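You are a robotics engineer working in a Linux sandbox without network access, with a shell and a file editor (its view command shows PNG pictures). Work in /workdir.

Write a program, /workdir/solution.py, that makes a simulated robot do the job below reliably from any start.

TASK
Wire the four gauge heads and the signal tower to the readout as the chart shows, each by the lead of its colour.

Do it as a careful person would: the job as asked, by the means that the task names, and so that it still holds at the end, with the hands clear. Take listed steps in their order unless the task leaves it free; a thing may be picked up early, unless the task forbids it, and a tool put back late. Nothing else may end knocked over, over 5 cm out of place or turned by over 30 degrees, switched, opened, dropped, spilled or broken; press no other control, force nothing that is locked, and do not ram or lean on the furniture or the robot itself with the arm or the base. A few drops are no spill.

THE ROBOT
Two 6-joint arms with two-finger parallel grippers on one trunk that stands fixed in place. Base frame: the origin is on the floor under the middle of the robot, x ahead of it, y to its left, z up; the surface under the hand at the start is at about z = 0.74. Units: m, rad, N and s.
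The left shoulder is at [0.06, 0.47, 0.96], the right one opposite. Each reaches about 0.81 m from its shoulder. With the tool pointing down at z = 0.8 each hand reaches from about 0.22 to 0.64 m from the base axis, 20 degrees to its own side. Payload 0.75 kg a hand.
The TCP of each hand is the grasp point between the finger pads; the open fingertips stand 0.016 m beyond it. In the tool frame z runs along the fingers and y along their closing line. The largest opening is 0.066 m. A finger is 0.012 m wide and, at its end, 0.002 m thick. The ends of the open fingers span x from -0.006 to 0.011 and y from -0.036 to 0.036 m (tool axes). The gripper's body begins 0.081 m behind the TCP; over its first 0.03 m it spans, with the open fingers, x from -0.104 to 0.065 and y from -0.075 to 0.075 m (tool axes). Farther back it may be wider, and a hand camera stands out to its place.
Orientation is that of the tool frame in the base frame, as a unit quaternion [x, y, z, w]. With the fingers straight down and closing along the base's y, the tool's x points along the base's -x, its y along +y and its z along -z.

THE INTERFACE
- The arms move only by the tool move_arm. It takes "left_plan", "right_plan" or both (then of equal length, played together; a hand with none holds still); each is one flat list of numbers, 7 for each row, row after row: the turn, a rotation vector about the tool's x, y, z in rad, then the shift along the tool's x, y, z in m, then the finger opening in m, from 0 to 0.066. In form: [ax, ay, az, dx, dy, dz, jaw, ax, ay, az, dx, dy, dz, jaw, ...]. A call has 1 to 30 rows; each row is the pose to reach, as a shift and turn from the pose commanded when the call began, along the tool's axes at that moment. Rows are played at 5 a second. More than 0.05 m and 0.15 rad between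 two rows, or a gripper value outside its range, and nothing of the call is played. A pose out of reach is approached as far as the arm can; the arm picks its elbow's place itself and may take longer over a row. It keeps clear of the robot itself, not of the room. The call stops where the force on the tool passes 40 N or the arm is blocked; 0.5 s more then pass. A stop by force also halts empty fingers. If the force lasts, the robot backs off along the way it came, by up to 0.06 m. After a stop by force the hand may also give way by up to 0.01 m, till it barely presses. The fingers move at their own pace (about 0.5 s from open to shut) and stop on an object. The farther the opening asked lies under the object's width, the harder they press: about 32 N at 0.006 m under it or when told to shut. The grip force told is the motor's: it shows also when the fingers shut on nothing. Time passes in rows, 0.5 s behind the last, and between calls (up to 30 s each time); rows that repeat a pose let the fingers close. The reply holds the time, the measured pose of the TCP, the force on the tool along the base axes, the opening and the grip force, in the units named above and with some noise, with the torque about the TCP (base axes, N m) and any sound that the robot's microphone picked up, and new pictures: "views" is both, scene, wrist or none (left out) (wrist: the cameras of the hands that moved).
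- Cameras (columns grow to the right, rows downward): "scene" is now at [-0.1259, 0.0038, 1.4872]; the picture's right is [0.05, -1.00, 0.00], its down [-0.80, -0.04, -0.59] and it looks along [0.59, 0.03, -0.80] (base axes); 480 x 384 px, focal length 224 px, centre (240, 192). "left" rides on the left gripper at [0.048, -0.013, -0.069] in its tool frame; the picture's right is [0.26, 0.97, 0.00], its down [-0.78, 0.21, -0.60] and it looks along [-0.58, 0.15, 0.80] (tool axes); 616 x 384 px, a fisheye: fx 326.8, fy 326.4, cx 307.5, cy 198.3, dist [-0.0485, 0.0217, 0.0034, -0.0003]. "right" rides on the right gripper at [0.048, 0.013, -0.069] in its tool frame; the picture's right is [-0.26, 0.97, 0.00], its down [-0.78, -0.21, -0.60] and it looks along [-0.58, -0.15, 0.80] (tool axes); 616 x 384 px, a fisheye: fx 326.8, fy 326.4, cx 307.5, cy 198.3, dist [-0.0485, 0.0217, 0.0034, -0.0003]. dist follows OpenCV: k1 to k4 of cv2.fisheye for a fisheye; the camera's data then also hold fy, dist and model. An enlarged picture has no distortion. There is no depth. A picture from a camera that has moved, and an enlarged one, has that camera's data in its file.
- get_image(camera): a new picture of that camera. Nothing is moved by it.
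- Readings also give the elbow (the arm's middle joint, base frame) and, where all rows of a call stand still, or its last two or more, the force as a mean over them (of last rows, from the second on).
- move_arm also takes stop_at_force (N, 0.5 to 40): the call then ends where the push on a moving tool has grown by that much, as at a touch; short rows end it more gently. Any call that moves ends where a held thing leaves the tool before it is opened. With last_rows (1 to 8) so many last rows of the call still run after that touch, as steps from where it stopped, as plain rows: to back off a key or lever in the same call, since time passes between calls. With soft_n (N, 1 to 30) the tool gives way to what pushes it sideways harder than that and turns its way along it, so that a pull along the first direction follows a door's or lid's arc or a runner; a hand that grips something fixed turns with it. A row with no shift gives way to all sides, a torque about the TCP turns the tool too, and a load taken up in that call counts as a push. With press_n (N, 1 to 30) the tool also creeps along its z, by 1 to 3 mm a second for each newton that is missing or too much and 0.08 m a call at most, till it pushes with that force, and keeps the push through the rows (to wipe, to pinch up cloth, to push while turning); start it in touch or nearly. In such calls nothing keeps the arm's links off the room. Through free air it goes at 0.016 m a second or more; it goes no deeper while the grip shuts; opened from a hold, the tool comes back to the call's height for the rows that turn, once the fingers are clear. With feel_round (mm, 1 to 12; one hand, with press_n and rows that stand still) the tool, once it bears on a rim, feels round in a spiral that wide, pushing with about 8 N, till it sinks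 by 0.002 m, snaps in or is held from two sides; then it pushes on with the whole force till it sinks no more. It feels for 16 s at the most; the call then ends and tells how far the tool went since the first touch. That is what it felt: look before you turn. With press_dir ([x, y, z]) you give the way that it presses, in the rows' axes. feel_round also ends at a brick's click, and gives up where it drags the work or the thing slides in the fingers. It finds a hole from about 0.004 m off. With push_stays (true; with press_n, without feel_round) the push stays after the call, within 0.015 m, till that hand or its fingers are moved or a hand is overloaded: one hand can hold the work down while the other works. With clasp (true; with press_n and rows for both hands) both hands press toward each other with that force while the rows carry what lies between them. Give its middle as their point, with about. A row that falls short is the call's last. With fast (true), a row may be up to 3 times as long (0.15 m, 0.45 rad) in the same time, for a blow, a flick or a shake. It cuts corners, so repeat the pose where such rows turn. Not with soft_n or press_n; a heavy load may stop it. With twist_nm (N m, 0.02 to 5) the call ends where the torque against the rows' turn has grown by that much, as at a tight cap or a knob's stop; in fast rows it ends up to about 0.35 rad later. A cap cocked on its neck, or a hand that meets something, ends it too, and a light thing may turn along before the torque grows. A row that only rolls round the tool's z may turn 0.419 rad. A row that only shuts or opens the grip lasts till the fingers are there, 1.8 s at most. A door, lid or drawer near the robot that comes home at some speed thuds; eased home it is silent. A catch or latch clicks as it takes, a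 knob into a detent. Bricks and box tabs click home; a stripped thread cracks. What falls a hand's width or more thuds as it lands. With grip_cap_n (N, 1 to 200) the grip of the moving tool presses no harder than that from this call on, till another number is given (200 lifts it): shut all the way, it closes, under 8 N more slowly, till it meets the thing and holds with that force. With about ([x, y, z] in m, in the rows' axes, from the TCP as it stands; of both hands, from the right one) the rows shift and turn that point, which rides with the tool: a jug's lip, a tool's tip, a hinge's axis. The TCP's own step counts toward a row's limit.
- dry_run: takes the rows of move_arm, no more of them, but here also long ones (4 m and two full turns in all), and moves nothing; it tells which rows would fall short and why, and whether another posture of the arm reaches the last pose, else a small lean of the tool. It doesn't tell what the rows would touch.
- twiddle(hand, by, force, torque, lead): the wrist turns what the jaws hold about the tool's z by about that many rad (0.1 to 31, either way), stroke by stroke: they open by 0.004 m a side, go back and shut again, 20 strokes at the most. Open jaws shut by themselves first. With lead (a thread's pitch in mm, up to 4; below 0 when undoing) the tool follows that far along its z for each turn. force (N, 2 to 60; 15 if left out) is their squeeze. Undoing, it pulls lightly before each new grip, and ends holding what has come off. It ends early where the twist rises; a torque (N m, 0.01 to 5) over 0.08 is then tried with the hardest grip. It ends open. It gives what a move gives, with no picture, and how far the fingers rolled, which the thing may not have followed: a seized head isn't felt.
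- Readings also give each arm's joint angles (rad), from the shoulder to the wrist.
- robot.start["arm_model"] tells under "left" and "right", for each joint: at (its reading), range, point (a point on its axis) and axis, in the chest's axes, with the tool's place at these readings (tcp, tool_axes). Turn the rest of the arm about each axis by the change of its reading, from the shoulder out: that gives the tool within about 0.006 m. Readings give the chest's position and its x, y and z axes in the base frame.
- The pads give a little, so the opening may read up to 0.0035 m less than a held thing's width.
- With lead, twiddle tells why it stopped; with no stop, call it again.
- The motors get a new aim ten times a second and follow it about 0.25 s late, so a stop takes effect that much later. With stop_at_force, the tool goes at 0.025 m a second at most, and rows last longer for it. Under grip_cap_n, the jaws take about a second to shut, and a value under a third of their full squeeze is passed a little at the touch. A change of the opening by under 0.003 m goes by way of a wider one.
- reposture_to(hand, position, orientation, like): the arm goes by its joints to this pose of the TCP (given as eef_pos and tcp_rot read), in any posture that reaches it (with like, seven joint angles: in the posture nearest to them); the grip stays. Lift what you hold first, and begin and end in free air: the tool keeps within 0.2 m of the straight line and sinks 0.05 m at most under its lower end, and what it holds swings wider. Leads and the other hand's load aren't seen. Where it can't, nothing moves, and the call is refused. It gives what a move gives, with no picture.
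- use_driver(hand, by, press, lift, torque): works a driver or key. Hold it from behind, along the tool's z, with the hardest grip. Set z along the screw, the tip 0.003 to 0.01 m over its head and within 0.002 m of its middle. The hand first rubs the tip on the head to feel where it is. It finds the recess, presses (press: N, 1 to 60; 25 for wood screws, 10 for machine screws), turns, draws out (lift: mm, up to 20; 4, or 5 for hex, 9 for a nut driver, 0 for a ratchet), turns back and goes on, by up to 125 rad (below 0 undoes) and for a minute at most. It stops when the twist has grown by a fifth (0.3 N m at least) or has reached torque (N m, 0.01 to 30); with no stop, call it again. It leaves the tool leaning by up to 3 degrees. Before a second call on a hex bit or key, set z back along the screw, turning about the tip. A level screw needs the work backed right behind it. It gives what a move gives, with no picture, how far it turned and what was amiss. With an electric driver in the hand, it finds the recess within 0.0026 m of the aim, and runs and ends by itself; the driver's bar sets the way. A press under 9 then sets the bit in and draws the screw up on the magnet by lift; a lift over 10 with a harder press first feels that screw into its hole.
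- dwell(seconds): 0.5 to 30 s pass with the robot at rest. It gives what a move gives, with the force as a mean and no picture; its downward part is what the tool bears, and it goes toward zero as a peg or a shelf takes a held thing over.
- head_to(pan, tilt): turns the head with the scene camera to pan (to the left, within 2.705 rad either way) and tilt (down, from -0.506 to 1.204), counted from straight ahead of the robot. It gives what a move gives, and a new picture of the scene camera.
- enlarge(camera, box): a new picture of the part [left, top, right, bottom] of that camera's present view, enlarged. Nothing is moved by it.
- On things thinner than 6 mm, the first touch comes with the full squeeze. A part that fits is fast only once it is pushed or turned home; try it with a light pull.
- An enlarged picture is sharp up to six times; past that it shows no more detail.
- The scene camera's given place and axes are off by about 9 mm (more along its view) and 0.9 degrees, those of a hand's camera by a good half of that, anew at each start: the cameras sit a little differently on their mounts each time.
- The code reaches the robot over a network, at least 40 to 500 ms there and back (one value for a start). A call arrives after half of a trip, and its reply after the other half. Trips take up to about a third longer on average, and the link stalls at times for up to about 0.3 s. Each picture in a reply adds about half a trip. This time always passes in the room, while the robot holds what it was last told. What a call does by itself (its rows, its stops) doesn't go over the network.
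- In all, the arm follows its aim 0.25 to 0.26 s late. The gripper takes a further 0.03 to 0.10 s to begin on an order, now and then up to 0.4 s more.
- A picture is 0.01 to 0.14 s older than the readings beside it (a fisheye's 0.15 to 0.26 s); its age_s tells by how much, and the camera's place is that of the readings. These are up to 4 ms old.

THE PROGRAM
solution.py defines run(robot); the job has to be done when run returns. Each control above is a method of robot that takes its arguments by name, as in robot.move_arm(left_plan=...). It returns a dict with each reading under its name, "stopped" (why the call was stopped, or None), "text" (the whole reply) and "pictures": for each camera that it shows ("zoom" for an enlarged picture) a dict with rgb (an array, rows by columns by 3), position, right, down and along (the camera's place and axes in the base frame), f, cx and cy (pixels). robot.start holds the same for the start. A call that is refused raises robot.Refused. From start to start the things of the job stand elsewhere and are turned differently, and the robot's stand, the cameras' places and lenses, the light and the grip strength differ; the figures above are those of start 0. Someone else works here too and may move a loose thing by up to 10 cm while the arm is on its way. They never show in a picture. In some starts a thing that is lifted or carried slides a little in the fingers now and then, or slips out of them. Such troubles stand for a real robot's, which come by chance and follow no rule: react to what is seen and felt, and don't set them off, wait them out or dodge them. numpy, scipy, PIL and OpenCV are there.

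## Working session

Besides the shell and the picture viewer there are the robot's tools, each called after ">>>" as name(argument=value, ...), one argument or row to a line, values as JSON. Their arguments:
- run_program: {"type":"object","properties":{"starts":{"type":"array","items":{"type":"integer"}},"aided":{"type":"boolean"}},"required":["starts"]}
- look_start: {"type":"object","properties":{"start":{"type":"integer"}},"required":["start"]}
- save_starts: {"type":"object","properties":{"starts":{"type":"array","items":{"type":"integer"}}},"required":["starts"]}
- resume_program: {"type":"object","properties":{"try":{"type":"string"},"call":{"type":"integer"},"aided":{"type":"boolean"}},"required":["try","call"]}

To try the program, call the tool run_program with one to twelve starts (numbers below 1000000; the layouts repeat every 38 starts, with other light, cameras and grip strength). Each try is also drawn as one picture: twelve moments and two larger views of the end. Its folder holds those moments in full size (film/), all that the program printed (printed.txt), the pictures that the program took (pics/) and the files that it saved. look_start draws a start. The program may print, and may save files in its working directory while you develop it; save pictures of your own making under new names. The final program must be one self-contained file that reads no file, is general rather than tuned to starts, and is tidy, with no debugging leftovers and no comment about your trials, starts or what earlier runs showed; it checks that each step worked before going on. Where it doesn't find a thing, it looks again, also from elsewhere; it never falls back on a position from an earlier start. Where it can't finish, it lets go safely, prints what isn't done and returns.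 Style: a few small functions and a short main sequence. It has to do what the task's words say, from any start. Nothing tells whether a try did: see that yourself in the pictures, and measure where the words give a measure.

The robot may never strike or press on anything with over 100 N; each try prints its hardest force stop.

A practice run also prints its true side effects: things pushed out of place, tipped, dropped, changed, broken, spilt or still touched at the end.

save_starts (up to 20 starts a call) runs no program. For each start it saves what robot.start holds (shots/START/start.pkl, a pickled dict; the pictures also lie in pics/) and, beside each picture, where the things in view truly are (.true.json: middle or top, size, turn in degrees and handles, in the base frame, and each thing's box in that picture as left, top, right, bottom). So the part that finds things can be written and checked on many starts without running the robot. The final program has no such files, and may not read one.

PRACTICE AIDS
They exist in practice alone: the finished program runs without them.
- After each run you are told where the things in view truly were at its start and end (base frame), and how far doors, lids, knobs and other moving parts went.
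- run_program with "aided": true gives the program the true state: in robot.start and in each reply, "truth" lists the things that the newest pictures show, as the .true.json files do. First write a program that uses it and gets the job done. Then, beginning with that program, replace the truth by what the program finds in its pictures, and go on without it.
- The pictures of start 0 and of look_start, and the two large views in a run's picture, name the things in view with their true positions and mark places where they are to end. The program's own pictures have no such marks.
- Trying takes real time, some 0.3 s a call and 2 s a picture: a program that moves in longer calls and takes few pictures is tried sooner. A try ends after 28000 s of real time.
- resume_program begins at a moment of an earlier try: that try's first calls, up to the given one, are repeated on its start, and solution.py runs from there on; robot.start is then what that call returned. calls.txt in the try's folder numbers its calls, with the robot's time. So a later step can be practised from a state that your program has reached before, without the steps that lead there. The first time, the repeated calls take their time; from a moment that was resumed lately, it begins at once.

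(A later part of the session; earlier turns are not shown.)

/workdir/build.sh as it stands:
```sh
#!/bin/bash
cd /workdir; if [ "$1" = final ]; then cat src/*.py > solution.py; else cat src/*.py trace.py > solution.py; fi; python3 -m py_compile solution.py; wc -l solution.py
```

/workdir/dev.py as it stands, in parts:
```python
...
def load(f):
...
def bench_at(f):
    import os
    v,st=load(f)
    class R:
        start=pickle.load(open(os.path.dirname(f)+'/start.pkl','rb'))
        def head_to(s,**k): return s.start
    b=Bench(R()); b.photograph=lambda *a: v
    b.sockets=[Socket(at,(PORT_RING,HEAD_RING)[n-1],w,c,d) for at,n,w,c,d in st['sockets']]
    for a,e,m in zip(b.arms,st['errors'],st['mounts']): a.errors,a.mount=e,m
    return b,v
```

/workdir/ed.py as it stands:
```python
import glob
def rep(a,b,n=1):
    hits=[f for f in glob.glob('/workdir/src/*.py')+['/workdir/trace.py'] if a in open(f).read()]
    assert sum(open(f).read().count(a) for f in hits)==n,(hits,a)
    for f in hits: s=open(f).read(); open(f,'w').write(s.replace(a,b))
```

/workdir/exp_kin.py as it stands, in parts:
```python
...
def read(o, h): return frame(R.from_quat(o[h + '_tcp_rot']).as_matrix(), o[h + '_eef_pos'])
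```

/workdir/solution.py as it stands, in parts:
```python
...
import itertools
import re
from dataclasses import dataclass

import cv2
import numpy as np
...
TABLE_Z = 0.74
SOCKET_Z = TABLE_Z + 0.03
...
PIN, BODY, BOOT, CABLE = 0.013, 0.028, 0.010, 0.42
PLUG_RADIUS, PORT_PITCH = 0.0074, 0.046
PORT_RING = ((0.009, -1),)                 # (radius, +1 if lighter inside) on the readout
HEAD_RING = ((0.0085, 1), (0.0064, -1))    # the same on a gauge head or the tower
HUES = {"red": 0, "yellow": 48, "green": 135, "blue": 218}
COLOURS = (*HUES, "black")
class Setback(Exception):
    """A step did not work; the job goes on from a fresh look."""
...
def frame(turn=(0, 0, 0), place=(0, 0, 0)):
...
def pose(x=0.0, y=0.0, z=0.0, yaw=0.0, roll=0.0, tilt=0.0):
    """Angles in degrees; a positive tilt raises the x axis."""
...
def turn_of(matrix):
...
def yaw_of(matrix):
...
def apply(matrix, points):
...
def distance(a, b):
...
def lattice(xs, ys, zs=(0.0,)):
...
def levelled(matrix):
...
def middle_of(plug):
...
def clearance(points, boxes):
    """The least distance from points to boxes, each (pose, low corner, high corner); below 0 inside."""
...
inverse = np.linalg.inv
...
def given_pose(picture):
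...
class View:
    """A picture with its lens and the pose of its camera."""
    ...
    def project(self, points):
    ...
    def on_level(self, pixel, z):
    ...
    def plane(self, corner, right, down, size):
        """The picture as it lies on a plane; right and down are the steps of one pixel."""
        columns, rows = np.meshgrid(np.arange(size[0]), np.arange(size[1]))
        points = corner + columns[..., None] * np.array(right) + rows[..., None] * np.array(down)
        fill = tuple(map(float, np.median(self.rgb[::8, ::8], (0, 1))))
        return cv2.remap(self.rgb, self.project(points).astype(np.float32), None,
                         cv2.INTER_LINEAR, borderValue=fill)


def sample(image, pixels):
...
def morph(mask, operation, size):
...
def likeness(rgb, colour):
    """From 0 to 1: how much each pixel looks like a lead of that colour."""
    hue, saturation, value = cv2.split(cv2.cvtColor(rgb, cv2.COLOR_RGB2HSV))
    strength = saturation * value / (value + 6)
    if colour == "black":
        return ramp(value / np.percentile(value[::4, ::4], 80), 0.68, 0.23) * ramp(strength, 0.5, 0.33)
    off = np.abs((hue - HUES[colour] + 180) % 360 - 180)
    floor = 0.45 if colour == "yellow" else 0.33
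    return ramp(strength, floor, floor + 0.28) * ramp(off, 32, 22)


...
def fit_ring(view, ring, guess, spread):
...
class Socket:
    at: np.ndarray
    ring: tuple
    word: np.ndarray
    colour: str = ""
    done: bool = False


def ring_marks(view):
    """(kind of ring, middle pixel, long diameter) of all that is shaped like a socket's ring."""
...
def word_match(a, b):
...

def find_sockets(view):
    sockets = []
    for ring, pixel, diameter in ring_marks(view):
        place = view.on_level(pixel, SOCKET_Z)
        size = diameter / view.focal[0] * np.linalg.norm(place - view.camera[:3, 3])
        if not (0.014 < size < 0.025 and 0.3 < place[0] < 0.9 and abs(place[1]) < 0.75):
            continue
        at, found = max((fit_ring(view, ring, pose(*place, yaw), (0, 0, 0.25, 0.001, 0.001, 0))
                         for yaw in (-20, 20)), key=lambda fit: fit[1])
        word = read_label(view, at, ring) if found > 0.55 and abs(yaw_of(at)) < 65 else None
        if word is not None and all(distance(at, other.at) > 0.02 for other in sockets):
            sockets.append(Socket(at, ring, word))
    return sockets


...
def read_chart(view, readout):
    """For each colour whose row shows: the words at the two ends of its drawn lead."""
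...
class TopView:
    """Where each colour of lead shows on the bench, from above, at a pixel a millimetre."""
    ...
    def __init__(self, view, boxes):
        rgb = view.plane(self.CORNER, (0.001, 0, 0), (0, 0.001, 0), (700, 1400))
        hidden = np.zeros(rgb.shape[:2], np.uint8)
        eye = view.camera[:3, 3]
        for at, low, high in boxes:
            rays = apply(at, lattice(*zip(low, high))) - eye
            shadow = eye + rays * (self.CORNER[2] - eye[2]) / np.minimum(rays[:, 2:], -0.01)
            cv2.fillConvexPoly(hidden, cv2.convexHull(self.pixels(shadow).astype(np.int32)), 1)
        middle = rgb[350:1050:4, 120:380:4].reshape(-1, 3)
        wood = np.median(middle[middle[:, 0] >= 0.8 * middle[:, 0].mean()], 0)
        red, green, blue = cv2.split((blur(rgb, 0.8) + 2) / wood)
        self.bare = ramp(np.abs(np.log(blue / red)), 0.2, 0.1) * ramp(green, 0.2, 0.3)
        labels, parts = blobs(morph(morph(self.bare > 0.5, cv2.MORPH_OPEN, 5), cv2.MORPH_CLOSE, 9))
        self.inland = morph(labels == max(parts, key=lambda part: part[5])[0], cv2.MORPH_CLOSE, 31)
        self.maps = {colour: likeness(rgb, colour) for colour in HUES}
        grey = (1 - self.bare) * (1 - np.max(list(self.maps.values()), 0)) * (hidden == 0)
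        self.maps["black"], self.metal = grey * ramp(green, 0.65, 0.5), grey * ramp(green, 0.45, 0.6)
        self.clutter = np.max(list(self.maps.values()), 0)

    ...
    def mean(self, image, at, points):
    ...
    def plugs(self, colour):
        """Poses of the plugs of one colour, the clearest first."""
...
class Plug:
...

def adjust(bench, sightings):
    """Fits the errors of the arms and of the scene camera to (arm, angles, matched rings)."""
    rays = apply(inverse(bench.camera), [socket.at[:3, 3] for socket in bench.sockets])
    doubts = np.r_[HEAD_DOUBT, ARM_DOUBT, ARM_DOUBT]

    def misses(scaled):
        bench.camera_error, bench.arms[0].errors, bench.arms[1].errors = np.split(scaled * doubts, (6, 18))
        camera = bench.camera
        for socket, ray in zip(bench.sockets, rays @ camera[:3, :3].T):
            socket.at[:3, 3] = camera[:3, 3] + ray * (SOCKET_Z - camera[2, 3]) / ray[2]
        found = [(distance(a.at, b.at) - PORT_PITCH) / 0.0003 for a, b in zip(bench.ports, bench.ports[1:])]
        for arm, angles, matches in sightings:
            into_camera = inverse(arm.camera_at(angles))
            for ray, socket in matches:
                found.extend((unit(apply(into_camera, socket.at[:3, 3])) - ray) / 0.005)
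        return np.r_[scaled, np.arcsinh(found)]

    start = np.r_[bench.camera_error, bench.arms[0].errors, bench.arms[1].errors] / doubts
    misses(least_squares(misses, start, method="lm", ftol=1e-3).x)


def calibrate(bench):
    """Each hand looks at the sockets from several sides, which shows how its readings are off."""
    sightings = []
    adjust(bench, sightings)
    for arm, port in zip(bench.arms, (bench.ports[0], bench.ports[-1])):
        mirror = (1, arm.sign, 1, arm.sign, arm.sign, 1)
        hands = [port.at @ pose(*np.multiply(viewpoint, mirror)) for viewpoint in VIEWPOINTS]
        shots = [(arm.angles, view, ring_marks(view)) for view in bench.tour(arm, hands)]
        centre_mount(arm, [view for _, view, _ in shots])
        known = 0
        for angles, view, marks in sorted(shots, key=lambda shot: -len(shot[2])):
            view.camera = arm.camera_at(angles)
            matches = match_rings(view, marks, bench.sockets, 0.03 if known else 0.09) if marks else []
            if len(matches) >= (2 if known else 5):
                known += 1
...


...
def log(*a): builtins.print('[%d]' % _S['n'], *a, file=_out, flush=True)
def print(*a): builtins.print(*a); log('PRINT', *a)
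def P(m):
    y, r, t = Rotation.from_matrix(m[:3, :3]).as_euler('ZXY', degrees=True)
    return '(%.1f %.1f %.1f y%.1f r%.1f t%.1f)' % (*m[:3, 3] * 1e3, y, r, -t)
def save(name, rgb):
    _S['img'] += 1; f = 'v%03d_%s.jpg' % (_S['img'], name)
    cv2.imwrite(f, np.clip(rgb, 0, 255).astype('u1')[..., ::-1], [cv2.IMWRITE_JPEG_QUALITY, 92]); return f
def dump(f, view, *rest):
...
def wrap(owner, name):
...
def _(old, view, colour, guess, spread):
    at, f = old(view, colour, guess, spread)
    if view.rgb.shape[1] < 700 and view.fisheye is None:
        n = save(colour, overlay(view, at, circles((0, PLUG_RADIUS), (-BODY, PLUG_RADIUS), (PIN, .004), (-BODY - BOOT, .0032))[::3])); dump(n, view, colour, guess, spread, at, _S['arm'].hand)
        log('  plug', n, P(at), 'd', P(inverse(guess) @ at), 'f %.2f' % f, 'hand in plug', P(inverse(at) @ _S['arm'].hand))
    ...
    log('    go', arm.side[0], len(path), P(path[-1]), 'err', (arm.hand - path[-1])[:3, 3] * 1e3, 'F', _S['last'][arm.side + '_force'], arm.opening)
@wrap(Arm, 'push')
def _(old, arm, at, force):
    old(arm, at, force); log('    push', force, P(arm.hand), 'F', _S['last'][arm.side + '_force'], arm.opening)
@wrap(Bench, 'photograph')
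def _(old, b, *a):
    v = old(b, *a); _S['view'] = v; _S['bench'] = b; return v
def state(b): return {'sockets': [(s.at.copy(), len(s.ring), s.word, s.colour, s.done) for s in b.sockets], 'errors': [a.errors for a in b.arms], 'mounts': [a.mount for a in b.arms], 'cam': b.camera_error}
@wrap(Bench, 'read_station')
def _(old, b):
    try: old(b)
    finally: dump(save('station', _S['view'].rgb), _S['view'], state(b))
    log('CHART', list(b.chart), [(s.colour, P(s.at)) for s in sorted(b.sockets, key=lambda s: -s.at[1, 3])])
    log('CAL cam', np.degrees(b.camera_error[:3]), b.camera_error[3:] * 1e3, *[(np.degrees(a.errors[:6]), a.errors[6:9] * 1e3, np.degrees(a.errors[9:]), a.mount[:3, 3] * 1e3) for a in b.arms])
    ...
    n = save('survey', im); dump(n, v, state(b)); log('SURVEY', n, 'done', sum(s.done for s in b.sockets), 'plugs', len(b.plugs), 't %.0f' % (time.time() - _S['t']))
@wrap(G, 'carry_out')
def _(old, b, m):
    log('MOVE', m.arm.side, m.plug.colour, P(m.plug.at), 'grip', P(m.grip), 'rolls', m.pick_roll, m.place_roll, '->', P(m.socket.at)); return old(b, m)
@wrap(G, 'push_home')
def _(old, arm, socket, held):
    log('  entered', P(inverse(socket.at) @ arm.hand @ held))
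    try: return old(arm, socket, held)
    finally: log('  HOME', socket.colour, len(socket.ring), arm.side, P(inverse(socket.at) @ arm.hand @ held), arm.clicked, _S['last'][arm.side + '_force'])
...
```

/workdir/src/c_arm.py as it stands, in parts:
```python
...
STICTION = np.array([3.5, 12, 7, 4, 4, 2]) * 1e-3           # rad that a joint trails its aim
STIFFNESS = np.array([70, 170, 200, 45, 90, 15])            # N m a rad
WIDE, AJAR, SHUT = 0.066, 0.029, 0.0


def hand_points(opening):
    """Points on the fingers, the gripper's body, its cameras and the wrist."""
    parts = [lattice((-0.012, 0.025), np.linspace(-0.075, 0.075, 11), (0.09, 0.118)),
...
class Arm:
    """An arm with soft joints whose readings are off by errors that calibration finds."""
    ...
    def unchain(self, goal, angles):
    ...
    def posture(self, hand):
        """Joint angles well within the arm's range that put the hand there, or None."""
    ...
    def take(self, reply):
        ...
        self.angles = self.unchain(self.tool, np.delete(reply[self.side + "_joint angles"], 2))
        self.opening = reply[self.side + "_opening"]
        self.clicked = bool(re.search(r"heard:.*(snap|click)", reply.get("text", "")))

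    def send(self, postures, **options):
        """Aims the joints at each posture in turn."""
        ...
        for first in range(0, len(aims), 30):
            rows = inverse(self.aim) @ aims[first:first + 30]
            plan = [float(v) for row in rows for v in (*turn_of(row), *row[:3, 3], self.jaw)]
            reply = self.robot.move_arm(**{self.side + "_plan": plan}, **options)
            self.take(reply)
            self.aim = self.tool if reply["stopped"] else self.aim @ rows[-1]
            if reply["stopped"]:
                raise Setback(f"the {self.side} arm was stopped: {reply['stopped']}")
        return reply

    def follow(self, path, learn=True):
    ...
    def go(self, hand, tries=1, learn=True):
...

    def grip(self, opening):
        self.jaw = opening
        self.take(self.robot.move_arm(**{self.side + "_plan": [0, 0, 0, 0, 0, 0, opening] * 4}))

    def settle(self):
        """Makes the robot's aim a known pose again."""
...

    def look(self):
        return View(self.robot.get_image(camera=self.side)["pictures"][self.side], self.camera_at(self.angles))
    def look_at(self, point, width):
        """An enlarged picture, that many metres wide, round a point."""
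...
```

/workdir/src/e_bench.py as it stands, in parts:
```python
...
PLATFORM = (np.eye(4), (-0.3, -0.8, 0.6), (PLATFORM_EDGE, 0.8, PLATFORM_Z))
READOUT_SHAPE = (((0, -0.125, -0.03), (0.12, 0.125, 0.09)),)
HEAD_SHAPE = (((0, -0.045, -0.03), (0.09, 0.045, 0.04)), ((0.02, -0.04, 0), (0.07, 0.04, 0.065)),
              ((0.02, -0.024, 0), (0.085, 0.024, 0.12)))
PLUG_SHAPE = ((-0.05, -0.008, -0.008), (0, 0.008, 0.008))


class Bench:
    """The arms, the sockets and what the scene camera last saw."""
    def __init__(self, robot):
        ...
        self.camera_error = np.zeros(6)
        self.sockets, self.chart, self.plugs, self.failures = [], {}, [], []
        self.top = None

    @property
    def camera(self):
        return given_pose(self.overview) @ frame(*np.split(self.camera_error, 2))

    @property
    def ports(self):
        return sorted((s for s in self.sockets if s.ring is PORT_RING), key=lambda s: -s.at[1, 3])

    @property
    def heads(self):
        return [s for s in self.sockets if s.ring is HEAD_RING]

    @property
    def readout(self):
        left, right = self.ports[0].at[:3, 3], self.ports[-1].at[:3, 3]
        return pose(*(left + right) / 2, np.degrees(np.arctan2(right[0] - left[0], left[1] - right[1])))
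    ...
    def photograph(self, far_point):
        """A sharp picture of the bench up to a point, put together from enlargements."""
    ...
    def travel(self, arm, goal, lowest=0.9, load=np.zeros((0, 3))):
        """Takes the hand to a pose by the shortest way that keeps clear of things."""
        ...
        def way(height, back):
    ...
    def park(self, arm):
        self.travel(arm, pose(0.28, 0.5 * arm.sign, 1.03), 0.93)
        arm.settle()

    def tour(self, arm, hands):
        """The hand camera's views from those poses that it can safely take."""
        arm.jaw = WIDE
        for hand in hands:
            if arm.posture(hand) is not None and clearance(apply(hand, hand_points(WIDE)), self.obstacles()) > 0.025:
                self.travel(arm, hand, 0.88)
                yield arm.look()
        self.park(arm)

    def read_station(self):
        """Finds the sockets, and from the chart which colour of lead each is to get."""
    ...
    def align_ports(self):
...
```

```bash
cd /workdir && python3 - <<'E'
from ed import rep
import re
rep("import re\nfrom dataclasses import dataclass\n","import re\nfrom contextlib import suppress\nfrom dataclasses import dataclass\n")
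rep("PORT_RING = ((0.009, -1),)                 #","PORT_RING = ((0.0091, -1),)                #")
rep("HEAD_RING = ((0.0085, 1), (0.0064, -1))    #","HEAD_RING = ((0.0086, 1), (0.0064, -1))    #")
rep("PLUG_RADIUS, PORT_PITCH = 0.0074, 0.046","PLUG_RADIUS, PORT_PITCH = 0.00735, 0.046")
rep('''        fill = tuple(map(float, np.median(self.rgb[::8, ::8], (0, 1))))
        return cv2.remap(self.rgb, self.project(points).astype(np.float32), None,
                         cv2.INTER_LINEAR, borderValue=fill)
''','''        return cv2.remap(self.rgb, self.project(points).astype(np.float32), None, cv2.INTER_LINEAR)
''')
rep("value / np.percentile(value[::4, ::4], 80), 0.68, 0.23)","value / (np.percentile(value[::4, ::4], 93) + 1), 0.62, 0.2)")
rep("middle[:, 0] >= 0.8 * middle[:, 0].mean()], 0)","middle[:, 0] >= 0.6 * np.percentile(middle[:, 0], 97)], 0) + 1")
rep('''        self.inland = morph(labels == max(parts, key=lambda part: part[5])[0], cv2.MORPH_CLOSE, 31)
''','''        self.inland = morph(np.isin(labels, [part[0] for part in parts if part[5] > 9000]), cv2.MORPH_CLOSE, 31)
''')
rep('''    word: np.ndarray
    colour''','''    word: np.ndarray
    tower: bool
    colour''')
rep("sockets.append(Socket(at, ring, word))","sockets.append(Socket(at, ring, word, has_lamp(view, at)))")
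rep('''def find_sockets(view):''','''def has_lamp(view, at):
    """Whether coloured lamps stand on the housing of this socket."""
    points = lattice((0.045,), (-0.008, 0, 0.008), np.linspace(0.06, 0.11, 8))
    rgb = sample(view.rgb, view.project(apply(at, points))[None])
    return sum(likeness(rgb, colour).mean() for colour in ("red", "green")) > 0.5


def find_sockets(view):''')
rep("STIFFNESS = np.array([70, 170, 200, 45, 90, 15])            # N m a rad\n","")
p='src/c_arm.py'; s=open(p).read()
s=re.sub(r'    def push\(self.*?\n\n    def grip','    def grip',s,flags=re.S)
s=re.sub(r'    def settle\(self.*?\n\n    def look\(','    def look(',s,flags=re.S)
open(p,'w').write(s)
rep('''        self.opening = reply[self.side + "_opening"]
''','''        self.opening, self.force = reply[self.side + "_opening"], np.array(reply[self.side + "_force"])
''')
rep("    def send(self, postures, **options):","    def send(self, postures):")
rep('''            rows = inverse(self.aim) @ aims[first:first + 30]
            plan = [float(v) for row in rows for v in (*turn_of(row), *row[:3, 3], self.jaw)]
            reply = self.robot.move_arm(**{self.side + "_plan": plan}, **options)
            self.take(reply)
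            self.aim = self.tool if reply["stopped"] else self.aim @ rows[-1]
            if reply["stopped"]:
                raise Setback(f"the {self.side} arm was stopped: {reply['stopped']}")
        return reply
''','''            self.play(inverse(self.aim) @ aims[first:first + 30])
''')
rep('''    def send(self, postures):''','''    def play(self, rows):
        plan = [float(value) for row in rows for value in (*turn_of(row), *row[:3, 3], self.jaw)]
        reply = self.robot.move_arm(**{self.side + "_plan": plan})
        self.take(reply)
        self.aim = self.aim @ rows[-1]
        if reply["stopped"] or "commanded pose is now" in reply["text"]:
            self.aim = self.tool
            raise Setback(f"the {self.side} arm fell short ({reply['stopped']})")

    def send(self, postures):''')
rep('''        self.take(self.robot.move_arm(**{self.side + "_plan": [0, 0, 0, 0, 0, 0, opening] * 4}))
''','''        self.play([np.eye(4)] * 3)
''')
rep("        self.aim = self.aim @ rows[-1]\n","        self.aim = frame(turn_of(self.aim @ rows[-1]), apply(self.aim, rows[-1][:3, 3]))\n")
p='src/e_bench.py'; s=open(p).read()
s=re.sub(r'    @property\n    def ports.*?    def obstacles','''    @property
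    def sockets(self):
        return self.ports + self.heads

    def empty(self, colour):
        return [socket for socket in self.sockets if socket.colour == colour and not socket.done]

    def loose(self, colour):
        return [plug for plug in self.plugs if plug.colour == colour]

    def devices(self):
        boxes = [(self.readout, *READOUT_SHAPE)] if self.ports else []
        return boxes + [(head.at, *box) for head in self.heads for box in shape_of(head)]

    def obstacles''',s,flags=re.S)
s=s[:s.index('    def read_station')]+'''    def align_ports(self, seen):
        """Places the readout and all its sockets by those that were seen."""
        left, right = seen[0].at[:3, 3], seen[-1].at[:3, 3]
        yaw = np.degrees(np.arctan2(right[0] - left[0], left[1] - right[1])) if seen[1:] else yaw_of(seen[0].at)
        sides = {port: PORT_PITCH * ((len(self.ports) - 1) / 2 - k) for k, port in enumerate(self.ports)}
        self.readout = pose(*(left + right) / 2, yaw) @ pose(y=-(sides[seen[0]] + sides[seen[-1]]) / 2)
        for port, side in sides.items():
            port.at = self.readout @ pose(y=side)

    def survey(self):
        """Looks where the sockets and the loose plugs are now, and which sockets are empty."""
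        view = self.photograph((max(s.at[0, 3] for s in self.sockets) + 0.03, 0, SOCKET_Z + 0.04))
        found, seen = find_sockets(view), []
        scores = np.array([[word_match(new.word, old.word) - distance(new.at, old.at) - (new.ring is not old.ring)
                            for old in self.sockets] for new in found]).reshape(-1, len(self.sockets))
        for new, old in zip(*linear_sum_assignment(scores, maximize=True)):
            socket = self.sockets[old]
            if scores[new, old] > (0.25 if distance(found[new].at, socket.at) < 0.02 else 0.72):
                socket.at, socket.done = found[new].at, False
                seen.append(socket)
        if set(seen) & set(self.ports):
            self.align_ports([port for port in self.ports if port in seen])
        self.plugs = []
        self.top = self.note_plugs(view)

    def note_plugs(self, view):
        top = TopView(view, [PLATFORM, *self.devices()])
        for colour in filter(self.empty, COLOURS):
            known = [(s.at, 0.026) for s in self.sockets if s.done and s.colour == colour]
            known += [(plug.at, 0.014) for plug in self.loose(colour)]
            taken = [(view.on_level(view.project(middle_of(at)), TopView.CORNER[2]), reach) for at, reach in known]
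            fresh = [at for at in top.plugs(colour)
                     if all(np.linalg.norm(middle_of(at) - place) > reach for place, reach in taken)]
            for at in fresh[:2 - len(taken)]:
                at = fit_plug(view, colour, at, (0, 0, 0.06, 0.0015, 0.0015, 0))[0]
                self.plugs.append(Plug(at, colour, top))
        return top


def assign_colours(bench, chart):
    for end, sockets in enumerate((bench.heads, bench.ports)):
        scores = [[word_match(chart[colour][end], socket.word) if colour in chart else 0.6
                   for colour in COLOURS] for socket in sockets]
        for k, colour in zip(*linear_sum_assignment(scores, maximize=True)):
            sockets[k].colour = COLOURS[colour]


def search_heads(bench):
    """Looks behind the heads, from both sides, for sockets that they hide."""
    for arm in bench.arms[::-1]:
        hands = [pose(*apply(head.at, (0.12, 0, 0)), yaw) @ pose(-0.11, 0, 0.155, tilt=22)
                 for head in sorted(bench.heads, key=lambda head: -arm.sign * head.at[1, 3])
                 for yaw in (-50 * arm.sign, -25 * arm.sign, 40 * arm.sign)]
        if len(bench.heads) < len(COLOURS):
            for _ in bench.tour(arm, hands, until=lambda: len(bench.heads) == len(COLOURS)):
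                view = arm.look_at(apply(arm.hand, (0.045, 0, -0.185)), 0.24)
                fresh = [socket for socket in find_sockets(view) if socket.ring is HEAD_RING
                         and clearance(apply(socket.at, [(0.045, 0, 0)]), bench.devices()) > 0.02]
                bench.heads += fresh[:1]


def search_chart(bench, chart):
    """Reads further rows of the chart with the hand cameras."""
    for arm in bench.arms:
        hands = [bench.readout @ pose(-0.03, side * arm.sign, 0.27, -100 * side * arm.sign, 0, 55)
                 for side in (0.05, 0.15)]
        if len(chart) < len(COLOURS) - 1:
            for _ in bench.tour(arm, hands):
                view = arm.look_at(apply(bench.readout, (0.2, 0, 0.16)), 0.4)
                chart = read_chart(view, bench.readout) | chart
    return chart


def search_plugs(bench, colour):
    """Looks along the bench with the hand cameras, beginning where most of that lead shows."""
    def complete():
        return len(bench.loose(colour)) >= len(bench.empty(colour))

    shown = (bench.top.maps[colour] * bench.top.inland)[:, :350].sum(1) + 1e-6
    near = TopView.CORNER[1] + np.average(np.arange(len(shown)), weights=shown) / 1000
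    for arm in sorted(bench.arms, key=lambda arm: -arm.sign * near):
        hands = [pose(0.29, y * arm.sign, 0.9, -90 * arm.sign)
                 for y in sorted((0.08, 0.2, 0.32, 0.44, 0.56), key=lambda y: abs(y - 0.05 - arm.sign * near))]
        if not complete():
            for _ in bench.tour(arm, hands, until=complete):
                bench.note_plugs(arm.look())


def read_station(bench):
    """Finds the sockets, and from the chart which colour of lead each is to get."""
    view = bench.photograph((0.85, 0, 1.05))
    sockets = sorted(find_sockets(view), key=lambda socket: -socket.at[1, 3])
    ports, heads = ([s for s in sockets if s.ring is ring] for ring in (PORT_RING, HEAD_RING))
    ports = [a for a in ports if any(abs(distance(a.at, b.at) - PORT_PITCH) < 0.006 for b in ports)]
    if len(ports) != len(COLOURS) or not heads:
        raise Setback("the readout's sockets are not all in view")
    bench.ports, bench.heads = ports, heads
    bench.align_ports(ports)
    calibrate(bench)
    bench.align_ports(ports)
    view.camera = bench.camera
    chart = search_chart(bench, read_chart(view, bench.readout))
    if len(chart) < len(COLOURS) - 1:
        raise Setback("the chart could not be read")
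    search_heads(bench)
    assign_colours(bench, chart)
    bench.heads = [head for head in bench.heads if head.colour]
'''
open(p,'w').write(s)
rep("READOUT_SHAPE = (((0, -0.125, -0.03), (0.12, 0.125, 0.09)),)","READOUT_SHAPE = ((0, -0.125, -0.03), (0.12, 0.125, 0.09))")
rep('''PLUG_SHAPE = ((-0.05, -0.008, -0.008), (0, 0.008, 0.008))
''','''TOWER_SHAPE = (((0, -0.03, -0.03), (0.09, 0.03, 0.04)), ((0.025, -0.02, 0), (0.065, 0.02, 0.118)))
PLUG_SHAPE = ((-0.05, -0.008, -0.008), (0, 0.008, 0.008))


def shape_of(head):
    return TOWER_SHAPE if head.tower else HEAD_SHAPE
''')
rep('''        self.sockets, self.chart, self.plugs, self.failures = [], {}, [], []
        self.top = None
''','''        self.ports, self.heads, self.plugs = [], [], []
        self.readout = self.top = None
''')
rep("        arm.settle()\n","")
rep('''    def tour(self, arm, hands):
        """The hand camera's views from those poses that it can safely take."""
        arm.jaw = WIDE
        for hand in hands:
            if arm.posture(hand) is not None and clearance(apply(hand, hand_points(WIDE)), self.obstacles()) > 0.025:
                self.travel(arm, hand, 0.88)
                yield arm.look()
''','''    def tour(self, arm, hands, until=bool):
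        """Halts at each of those poses that the hand can safely take, then parks it."""
        arm.jaw = WIDE
        for hand in hands:
            free = clearance(apply(hand, hand_points(WIDE)), self.obstacles()) > 0.025
            if not until() and free and arm.posture(hand) is not None:
                self.travel(arm, hand, 0.88)
                yield arm.angles
''')
rep('''        shots = [(arm.angles, view, ring_marks(view)) for view in bench.tour(arm, hands)]
''','''        shots = [(angles, view := arm.look(), ring_marks(view)) for angles in bench.tour(arm, hands)]
''')
rep("    adjust(bench, sightings)\n    for arm, port","    adjust(bench, sightings)\n    bench.align_ports(bench.ports)\n    for arm, port")
E
cat > src/f_plan.py <<'E'


# ---------------------------------------------------------------- choosing what to do next

STANDOFF = 0.018
PLUG_POINTS = lattice((PIN, 0, -0.02, -0.04), (-0.006, 0.006), (-0.007,))
# The hand's poses in the plug's frame, each with what it costs: for plugging in, and for shifting.
GRIPS = [(abs(tilt - 20) / 20, pose(-back, 0, -0.0044, tilt=tilt))
         for tilt, back in ((20, 0.018), (15, 0.021), (27, 0.018), (34, 0.017))]
ANY_GRIPS = [(cost + (yaw > 0), pose(-BODY / 2, yaw=yaw) @ pose(BODY / 2) @ grip) for yaw in (0, 180)
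             for cost, grip in GRIPS + [(1, pose(-0.018, 0, -0.0044))]]


@dataclass(eq=False)
class Hold:
    """How an arm holds a plug at one place; at is the plug's frame there, rolled with the hand."""
    cost: float
    arm: Arm
    grip: np.ndarray
    at: np.ndarray
    roll: float


@dataclass(eq=False)
class Move:
    """A plug goes into a socket, or first to a place on the bench from where it can."""
    plug: Plug
    pick: Hold
    place: Hold
    socket: Socket
    direct: bool = True


def best_hold(arm, grip, at, approach, rolls, boxes):
    """The best way to lean the hand round a plug's axis so that it fits there, or None."""
    options = []
    for roll in rolls:
        hands = [at @ pose(roll=roll) @ step @ grip for step in approach]
        room = clearance(np.vstack([apply(hand, hand_points(AJAR)) for hand in hands]), boxes)
        if room > 0.001:
            options.append((3 * max(0, 1 - room / 0.012) ** 2 + (roll / max(rolls)) ** 2, roll, hands))
    for cost, roll, hands in sorted(options, key=lambda option: option[:2]):
        if all(arm.posture(hand) is not None for hand in hands):
            return Hold(cost, arm, grip, at @ pose(roll=roll), roll)
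    return None


def holds(arms, grips, *where):
    for arm, (cost, grip) in itertools.product(arms, grips):
        hold = best_hold(arm, grip, *where)
        if hold:
            hold.cost += cost
            yield hold


def bench_holds(arms, grips, at, boxes):
    return holds(arms, grips, at, (pose(), pose(z=0.045)), range(-24, 25, 8), boxes)


def socket_holds(arms, at, boxes):
    approach = (pose(-0.004), pose(-PIN - STANDOFF))
    grips = GRIPS if clearance(apply(at @ approach[1], PLUG_POINTS), boxes) > 0.001 else []
    return holds(arms, grips, at, approach, range(-45, 46, 9), boxes)


def tangle(plug):
    """How much other leads lie on a plug, or where the fingers come down beside it."""
    top = plug.top
    total = top.mean(top.clutter, plug.at, lattice(np.linspace(-0.022, -0.004, 7), (-0.016, -0.012, 0.012, 0.016)))
    for colour in set(COLOURS) - {plug.colour}:
        rear = -0.025 if colour == "black" else -0.045
        total += 2 * top.mean(top.maps[colour], plug.at, lattice(np.linspace(rear, 0.012, 20), (-0.002, 0, 0.002)))
    return total


def stopover(bench, move):
    """A free place on the bench where one hand can lay the plug for the one that plugs it in."""
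    boxes, around = bench.obstacles(), lattice(np.linspace(-0.045, 0.025, 24), np.linspace(-0.025, 0.025, 17))
    anchors = [s.at @ pose(-0.05) for s in bench.sockets if s.done and s.colour == move.plug.colour]

    def cost(spot):
        turn = np.linalg.norm(turn_of(inverse(move.plug.at) @ spot))
        return (12 * (1 - bench.top.mean(bench.top.bare, spot, around)) + 0.4 * turn
                + 2 * distance(spot, move.plug.at) + 4 * abs(spot[1, 3] - move.socket.at[1, 3]))

    spots = [pose(x, y, TABLE_Z + PLUG_RADIUS, yaw) for x, y, yaw
             in lattice(np.arange(0.28, 0.5, 0.03), np.arange(-0.42, 0.43, 0.03), range(-90, 91, 30))]
    spots = [spot for spot in spots if 0.04 < distance(spot, move.plug.at) < 0.45
             and all(distance(spot, anchor) < 0.75 * CABLE for anchor in anchors)]
    for spot in sorted(spots, key=cost):
        if clearance(apply(spot, PLUG_POINTS), boxes) > 0.05:
            ways = [best_hold(hold.arm, hold.grip, spot, (pose(), pose(0.015, 0, 0.045)), (0, -8, 8), boxes)
                    for hold in (move.pick, move.place)]
            if all(ways):
                return ways[0]
    return None


def plug_moves(bench, plug, ways):
    """(cost, move) for one plug; ways holds for each empty socket how a hand fits there."""
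    picks = list(bench_holds(bench.arms, GRIPS, plug.at, bench.obstacles()))
    moves = [(pick.cost + place.cost + 4 * distance(plug.at, socket.at), Move(plug, pick, place, socket))
             for socket in bench.empty(plug.colour) for place in ways[socket] for pick in picks
             if pick.arm is place.arm and pick.grip is place.grip]
    if len(moves) < 3:
        moves += [(pick.cost + place.cost + 2.5 + 4 * distance(plug.at, socket.at), Move(plug, pick, place, socket, False))
                  for pick in bench_holds(bench.arms, ANY_GRIPS, plug.at, bench.obstacles())
                  for socket in bench.empty(plug.colour) for place in ways[socket]]
    return moves


def repetition(move, earlier):
    """How much a move is like an earlier one that left its socket empty."""
    if move.plug.colour != earlier.plug.colour:
        return 0
    return (0.5 * (move.socket is earlier.socket) + 0.5 * (move.pick.arm is earlier.pick.arm)
            + 0.5 * (move.pick.grip is earlier.pick.grip) + (distance(move.plug.at, earlier.plug.at) < 0.01)
            + 1.5 * (not move.direct and not earlier.direct))


def choose_move(bench, in_vain):
    """The best next move, or None. Leads near the devices go first, before others cover them."""
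    ways = {socket: list(socket_holds(bench.arms, socket.at, bench.obstacles()))
            for socket in bench.sockets if not socket.done}
    moves = []
    for plug in bench.plugs:
        loose = bench.loose(plug.colour)
        patience = (30 * clearance(np.array([middle_of(other.at) for other in loose]), bench.devices())
                    + 8 * min(0.1, clearance(plug.at[None, :3, 3], [PLATFORM, *bench.devices()]))
                    + 4 * len(bench.empty(plug.colour)) + 10 * tangle(plug) + 5 * sum(map(tangle, loose)))
        moves += [(patience + cost + sum(repetition(move, earlier) for earlier in in_vain), move)
                  for cost, move in plug_moves(bench, plug, ways)]
    stuck = set()
    for _, move in sorted(moves, key=lambda option: option[0]):
        if move.direct:
            return move
        if (move.plug, move.pick.arm, move.place.arm) not in stuck:
            stuck.add((move.plug, move.pick.arm, move.place.arm))
            move.place = stopover(bench, move)
            if move.place:
                return move
    return None
E
cat > src/g_job.py <<'E'


# ---------------------------------------------------------------- handling a plug

CARRY_Z = SOCKET_Z + 0.025
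NUDGES = ((0, 0), (0, -0.002), (0, 0.002), (0.002, 0), (-0.002, 0))


def see_held(arm, colour, held):
    """A close view of the held plug, and its pose in the hand."""
    if not 0.009 < arm.opening < 0.017:
        raise Setback(f"the fingers do not hold the {colour} plug")
    view = arm.look_at((arm.hand @ held)[:3, 3], 0.06)
    for doubt in (1, 2.5):
        spread = (0, 0.07 * doubt, 0.03, 0.003 * doubt, 0.001, 0.002 * doubt)
        at, found = fit_plug(view, colour, arm.hand @ held, spread)
        if found > 0.5 / doubt ** 0.4:
            return view, inverse(arm.hand) @ at
    raise Setback(f"the {colour} plug sits badly between the fingers")


def pick_up(bench, move):
    """Takes the plug off the bench; returns its pose in the hand."""
    arm, colour, at = move.pick.arm, move.plug.colour, move.plug.at

    def above(height):
        return at @ pose(roll=move.pick.roll) @ pose(z=height) @ move.pick.grip

    arm.jaw = AJAR - 0.0002 * abs(move.pick.roll)
    bench.travel(arm, above(0.045))
    for height, doubt in ((0.03, 0.005), (0.018, 0.002)):
        arm.go(above(height))
        view = arm.look_at(middle_of(at), 0.085)
        at, found = fit_plug(view, colour, at, (0, 0.03, 20 * doubt, doubt, doubt, 0.002))
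        if found < 0.4:
            raise Setback(f"the {colour} plug is not where it was")
        at = levelled(at)
    arm.go(above(0.009))
    arm.go(above(0), learn=False)
    arm.grip(SHUT)
    arm.go(above(0.04))
    return see_held(arm, colour, inverse(move.pick.grip))[1]


def lay_down(bench, hold):
    bench.travel(hold.arm, pose(z=0.002) @ hold.at @ hold.grip, CARRY_Z, apply(inverse(hold.grip), PLUG_POINTS))


def hand_before(move, held, gap, nudge=(0, 0)):
    """The hand's pose when the tip of the pin is that far in front of the socket."""
    return move.socket.at @ pose(-PIN - gap, *nudge, roll=move.place.roll) @ inverse(held)


def depth_in(move, held):
    return (inverse(move.socket.at) @ move.place.arm.hand @ held)[0, 3] + PIN


def line_up(move, held):
    """Brings the pin close before the socket, by sight of both; returns the plug's pose in the hand."""
    arm, socket, seen = move.place.arm, move.socket, False
    for gap in (0.013, 0.008):
        arm.go(hand_before(move, held, gap))
        view, held = see_held(arm, socket.colour, held)
        doubt = 0.0015 if seen else 0.004
        at, found = fit_ring(view, socket.ring, socket.at, (0, 0, 0.05, doubt, doubt, 0.7 * doubt))
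        if found > 0.42:
            socket.at, seen = at, True
    if not seen:
        raise Setback(f"the socket for the {socket.colour} plug is not where it was")
    if apply(inverse(held), (0.009, 0, 0))[0] > -0.001:
        raise Setback(f"the {socket.colour} plug is held too near its pin")
    return held


def push_home(move, held, nudge):
    """Pushes till the click; False if the pin is not in the hole.

    The hand yields to side forces and bears down a little, so that the device does not slide.
    """
    arm, axes, nudge = move.place.arm, move.socket.at[:3, :3], np.array(nudge, float)
    arm.go(hand_before(move, held, -0.002, nudge), learn=False)
    idle = arm.force
    for lead in (0.005, 0.008, 0.011, 0.014, *np.arange(0.017, 0.046, 0.002)):
        arm.go(hand_before(move, held, -lead, nudge), learn=False)
        back, side, up = (arm.force - idle) @ axes
        if arm.clicked and depth_in(move, held) > PIN / 2:
            return True
        if lead > 0.007 and depth_in(move, held) < 0.003:
            return False
        if depth_in(move, held) > PIN + 0.01 or back < -26:
            break
        if lead > 0.007:
            nudge += 0.0004 * np.clip((side, up - 2), -4, 4)
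    raise Setback(f"the {move.socket.colour} plug did not click")


def plug_in(bench, move, held):
    arm, socket = move.place.arm, move.socket
    bench.travel(arm, hand_before(move, held, STANDOFF), CARRY_Z, apply(held, PLUG_POINTS))
    for nudge in NUDGES:
        try:
            held = line_up(move, held)
            for gap in (0.005, 0.002):
                arm.go(hand_before(move, held, gap, nudge), tries=2)
            socket.done = push_home(move, held, nudge)
        finally:
            if not socket.done:
                arm.go(hand_before(move, held, STANDOFF), learn=False)
        if socket.done:
            socket.at[:2, 3] = (arm.hand @ held)[:2, 3]
            return
    raise Setback(f"the {socket.colour} plug did not find its socket")


def withdraw(bench, arm):
    """Eases off, lets go and takes the hand out of the way."""
    for _ in range(3):
        with suppress(Setback):
            arm.go(arm.hand, learn=False)
            arm.grip(max(AJAR, arm.jaw))
            arm.go(arm.hand @ pose(z=0.035), learn=False)
            bench.park(arm)
            return


def carry_out(bench, move):
    arm = move.pick.arm
    try:
        held = pick_up(bench, move)
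        if move.direct:
            plug_in(bench, move, held)
        else:
            lay_down(bench, move.place)
    except Setback as setback:
        print(f"Looking again: {setback}.")
        if arm.holding:
            with suppress(Setback):
                lay_down(bench, move.pick)
    withdraw(bench, arm)
E
cat > src/i_main.py <<'E'


# ---------------------------------------------------------------- the job

def next_move(bench, in_vain):
    """Surveys the bench and picks a move; looks for hidden plugs when their turn has come."""
    bench.survey()
    move = choose_move(bench, in_vain)
    for colour in COLOURS:
        due = not move or move.plug.colour == colour or len(bench.empty(colour)) == 1
        if due and len(bench.loose(colour)) < len(bench.empty(colour)):
            search_plugs(bench, colour)
            move = choose_move(bench, in_vain)
    return move


def wire(bench):
    in_vain = []
    for _ in range(30):
        move = next_move(bench, in_vain)
        if not move:
            return
        carry_out(bench, move)
        if not move.socket.done:
            in_vain.append(move)


def report(bench):
    for colour in COLOURS:
        count = sum(socket.done for socket in bench.sockets if socket.colour == colour)
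        if count < 2:
            print(f"Not done: the {colour} lead is plugged in at {count} of its 2 ends.")


def run(robot):
    bench = Bench(robot)
    for arm in bench.arms:
        bench.park(arm)
    read_station(bench)
    wire(bench)
    report(bench)
E
python3 - <<'E'
from ed import rep
rep("from dataclasses import dataclass\n","from dataclasses import dataclass\nfrom functools import cache\n")
rep("def hand_points(opening):","@cache\ndef hand_points(opening):")
rep('''@wrap(Arm, 'push')
def _(old, arm, at, force):
    old(arm, at, force); log('    push', force, P(arm.hand), 'F', _S['last'][arm.side + '_force'], arm.opening)
''','')
rep("@wrap(Bench, 'read_station')","@wrap(G, 'read_station')")
rep("log('CHART', list(b.chart), [(s.colour, P(s.at))","log('SOCKETS', [(s.colour, s.tower, P(s.at))")
rep("s.word, s.colour, s.done)","s.word, s.tower, s.colour, s.done)")
rep("log('MOVE', m.arm.side, m.plug.colour, P(m.plug.at), 'grip', P(m.grip), 'rolls', m.pick_roll, m.place_roll, '->', P(m.socket.at))","log('MOVE', m.pick.arm.side, m.plug.colour, P(m.pick.at), 'grip', P(m.pick.grip), 'direct' if m.direct else 'SHIFT', P(m.place.at), 'costs %.1f %.1f tangle %.2f' % (m.pick.cost, m.place.cost, tangle(m.plug)))")
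rep('''def _(old, arm, socket, held):
    log('  entered', P(inverse(socket.at) @ arm.hand @ held))
    try: return old(arm, socket, held)''','''def _(old, m, held, nudge):
    arm, socket = m.place.arm, m.socket; log('  before', P(inverse(socket.at) @ arm.hand @ held))
    try: return old(m, held, nudge)''')
rep("if view.rgb.shape[1] < 700 and view.fisheye is None:\n        n = save('ring'","if view.rgb.shape[1] < 700 and view.fisheye is None and spread[5]:\n        n = save('ring'")
rep("@wrap(G, 'carry_out')","""@wrap(G, 'find_sockets')
def _(old, view):
    r = old(view)
    if view.rgb.shape[1] < 700: n = save('search', view.rgb); dump(n, view); log('  search', n, [(len(s.ring), s.tower, P(s.at)) for s in r])
    return r
@wrap(G, 'assign_colours')
def _(old, b, chart):
    log('CHART', list(chart)); old(b, chart)
@wrap(G, 'carry_out')""")
s=open('dev.py').read()
s=s.replace("""    b.sockets=[Socket(at,(PORT_RING,HEAD_RING)[n-1],w,c,d) for at,n,w,c,d in st['sockets']]
""","""    S=sorted([Socket(x[0],(PORT_RING,HEAD_RING)[x[1]-1],x[2],x[-2]=='black' and x[1]==2,*x[-2:]) for x in st['sockets']],key=lambda s:-s.at[1,3])
    b.ports=[s for s in S if s.ring is PORT_RING]; b.heads=[s for s in S if s.ring is HEAD_RING]; b.align_ports(b.ports)
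""")
s+='''def P(m):
    y, r, t = Rotation.from_matrix(m[:3, :3]).as_euler('ZXY', degrees=True)
    return '(%.0f %.0f %.0f y%.0f r%.0f t%.0f)' % (*m[:3, 3] * 1e3, y, r, -t)
def M(m): return m and ' '.join([m.pick.arm.side,m.plug.colour,P(m.pick.at),P(m.pick.grip),'direct' if m.direct else 'SHIFT',P(m.place.at)])
'''
open('dev.py','w').write(s)
E
cat > mock.py <<'E'
# smoke test: runs solution.py against a perfect kinematic robot with canned vision
import sys,os,pickle,numpy as np,cv2
d=os.path.abspath(sys.argv[1]); os.makedirs('/workdir/tmp/mock',exist_ok=True); os.chdir('/workdir/tmp/mock'); os.system('rm -f v*')
src=open('/workdir/solution.py').read(); main,_,tr=src.partition('# ================================================================ DEV'); exec(main)
dd,st=pickle.load(open([d+'/'+f for f in sorted(os.listdir(d)) if f.endswith('station.pkl')][0],'rb')); V=View.__new__(View); V.__dict__.update(dd); V.rgb=cv2.imdecode(dd['rgb'],1).astype('f4')
class R:
    Refused=KeyError; start=pickle.load(open(d+'/start.pkl','rb')); n=0; rows=0
    def __init__(s): s.k={h:Arm(s,h) for h in ('left','right')}; s.o=dict(s.start)
    def head_to(s,**k): return s.o
    def dwell(s,**k): return s.o
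    def get_image(s,**k): return s.o
    def enlarge(s,camera,box): return {'text':'','pictures':{'zoom':s.start['pictures'][camera]}}
    def move_arm(s,**k):
        h=[n for n in k if n.endswith('plan')][0][:-5]; a=s.k[h]; rows=np.array(k[h+'_plan']).reshape(-1,7); prev=np.eye(4); assert len(rows)<=30; R.n+=1; R.rows+=len(rows)
        for r in rows:
            D=frame(r[:3],r[3:6]); assert distance(D,prev)<=.05 and np.linalg.norm(turn_of(inverse(prev)@D))<=.15; prev=D; a.angles=a.unchain(a.aim@D,a.angles)
        a.aim=a.aim@D; s.o={**s.o,h+'_eef_pos':a.aim[:3,3],h+'_tcp_rot':Rotation.from_matrix(a.aim[:3,:3]).as_quat(),h+'_joint angles':np.insert(a.angles,2,0),h+'_opening':max(r[6],.0134),'text':'heard: snap'}; return s.o
Bench.photograph=lambda *a: V
def calibrate(b):
    b.camera_error=np.r_[turn_of(inverse(given_pose(b.overview))@V.camera),(inverse(given_pose(b.overview))@V.camera)[:3,3]]
    for a in b.arms: a.lags*=0
fit_plug=lambda v,c,g,s:(g,1); _fr=fit_ring; fit_ring=lambda v,r,g,s:_fr(v,r,g,s) if v is V else (g,1)
_sv=Bench.survey
def sv(b):
    done=[s.done for s in b.sockets]; _sv(b)
    for s,x in zip(b.sockets,done): s.done=x
    b.plugs=[p for c in COLOURS for p in b.loose(c)[:len(b.empty(c))]]
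    if R.n>int(sys.argv[2]): b.plugs=[]
Bench.survey=sv
exec('#'+tr); run(R()); print(R.n,R.rows)
E
./build.sh; time python3 mock.py runs/014_start2 70; grep -E "MOVE|SURVEY|File|Error" tmp/mock/out.txt | cut -c1-220
cat > t7.py <<'E'
from dev import *
for f in sys.argv[1:]:
    b,v=bench_at(f); b.survey(); t=time.time(); m=choose_move(b,[]); print(f[5:],M(m),'%.1fs'%(time.time()-t),' '.join('%s %.2f'%(p.colour[:3],tangle(p)) for p in b.plugs))
E
python3 t7.py runs/014_start{2,4,6}/v002_survey.pkl runs/014_start2/v058_survey.pkl runs/014_start4/v094_survey.pkl
```

```text
1354 solution.py
Not done: the red lead is plugged in at 0 of its 2 ends.
Not done: the yellow lead is plugged in at 0 of its 2 ends.
Not done: the blue lead is plugged in at 0 of its 2 ends.
114 656
[3] SURVEY v002_survey.jpg done 0 plugs 9 t 7
[3] MOVE right black (389.0 -67.9 747.3 y60.0 r-8.0 t-0.0) grip (-18.0 0.0 -4.4 y-0.0 r0.0 t20.0) direct (546.5 -300.4 770.0 y-7.4 r0.0 t-0.0) costs 0.1 0.0 tangle 0.00
[27] SURVEY v003_survey.jpg done 1 plugs 8 t 13
[27] MOVE right black (389.0 -67.9 747.3 y60.0 r0.0 t-0.0) grip (-18.0 0.0 -4.4 y-0.0 r0.0 t27.0) direct (488.1 13.6 770.0 y9.4 r-9.0 t0.0) costs 0.4 0.4 tangle 0.00
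[51] SURVEY v004_survey.jpg done 2 plugs 7 t 19
[51] MOVE right green (275.2 -71.1 747.3 y85.0 r0.0 t-0.0) grip (-18.0 0.0 -4.4 y-0.0 r0.0 t20.0) direct (428.2 -93.8 770.0 y-3.6 r0.0 t-0.0) costs 0.0 0.0 tangle 0.02
[75] SURVEY v005_survey.jpg done 3 plugs 6 t 25
[75] MOVE right green (275.2 -71.1 747.3 y85.0 r0.0 t-0.0) grip (-18.0 0.0 -4.4 y-0.0 r0.0 t20.0) direct (480.6 59.0 770.0 y9.4 r9.0 t-0.0) costs 0.0 0.1 tangle 0.02
[99] SURVEY v006_survey.jpg done 4 plugs 0 t 31
014_start2/v002_survey.pkl right black (388 -68 747 y61 r-8 t-0) (-18 0 -4 y-0 r0 t20) direct (546 -300 770 y-8 r0 t-0) 1.5s red 0.09 red 0.15 yel 0.04 yel 0.06 gre 0.03 gre 0.20 blu 0.02 bla 0.00 bla 0.00
014_start4/v002_survey.pkl right black (450 -154 747 y77 r-8 t-0) (-18 0 -4 y-0 r0 t20) direct (488 -34 770 y3 r0 t-0) 1.3s red 0.00 red 0.00 yel 0.00 yel 0.00 gre 0.00 gre 0.00 blu 0.00 blu 0.00 bla 0.00 bla 0.02
014_start6/v002_survey.pkl left yellow (409 233 747 y-123 r8 t-0) (-18 0 -4 y-0 r0 t20) direct (488 220 770 y6 r0 t-0) 1.3s red 0.41 red 0.56 yel 0.00 yel 0.00 gre 0.00 gre 0.00 blu 0.00 blu 0.13 bla 0.13 bla 0.10
014_start2/v058_survey.pkl left red (409 276 747 y127 r0 t-0) (-10 -0 -4 y180 r0 t20) SHIFT (310 120 747 y90 r0 t-0) 0.8s red 0.31 red 0.59
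014_start4/v094_survey.pkl left red (371 183 747 y88 r0 t-0) (-18 0 -4 y-0 r0 t20) SHIFT (310 30 747 y90 r0 t-0) 0.9s red 0.40
real	0m55.327s
user	0m55.196s
sys	0m1.596s
```

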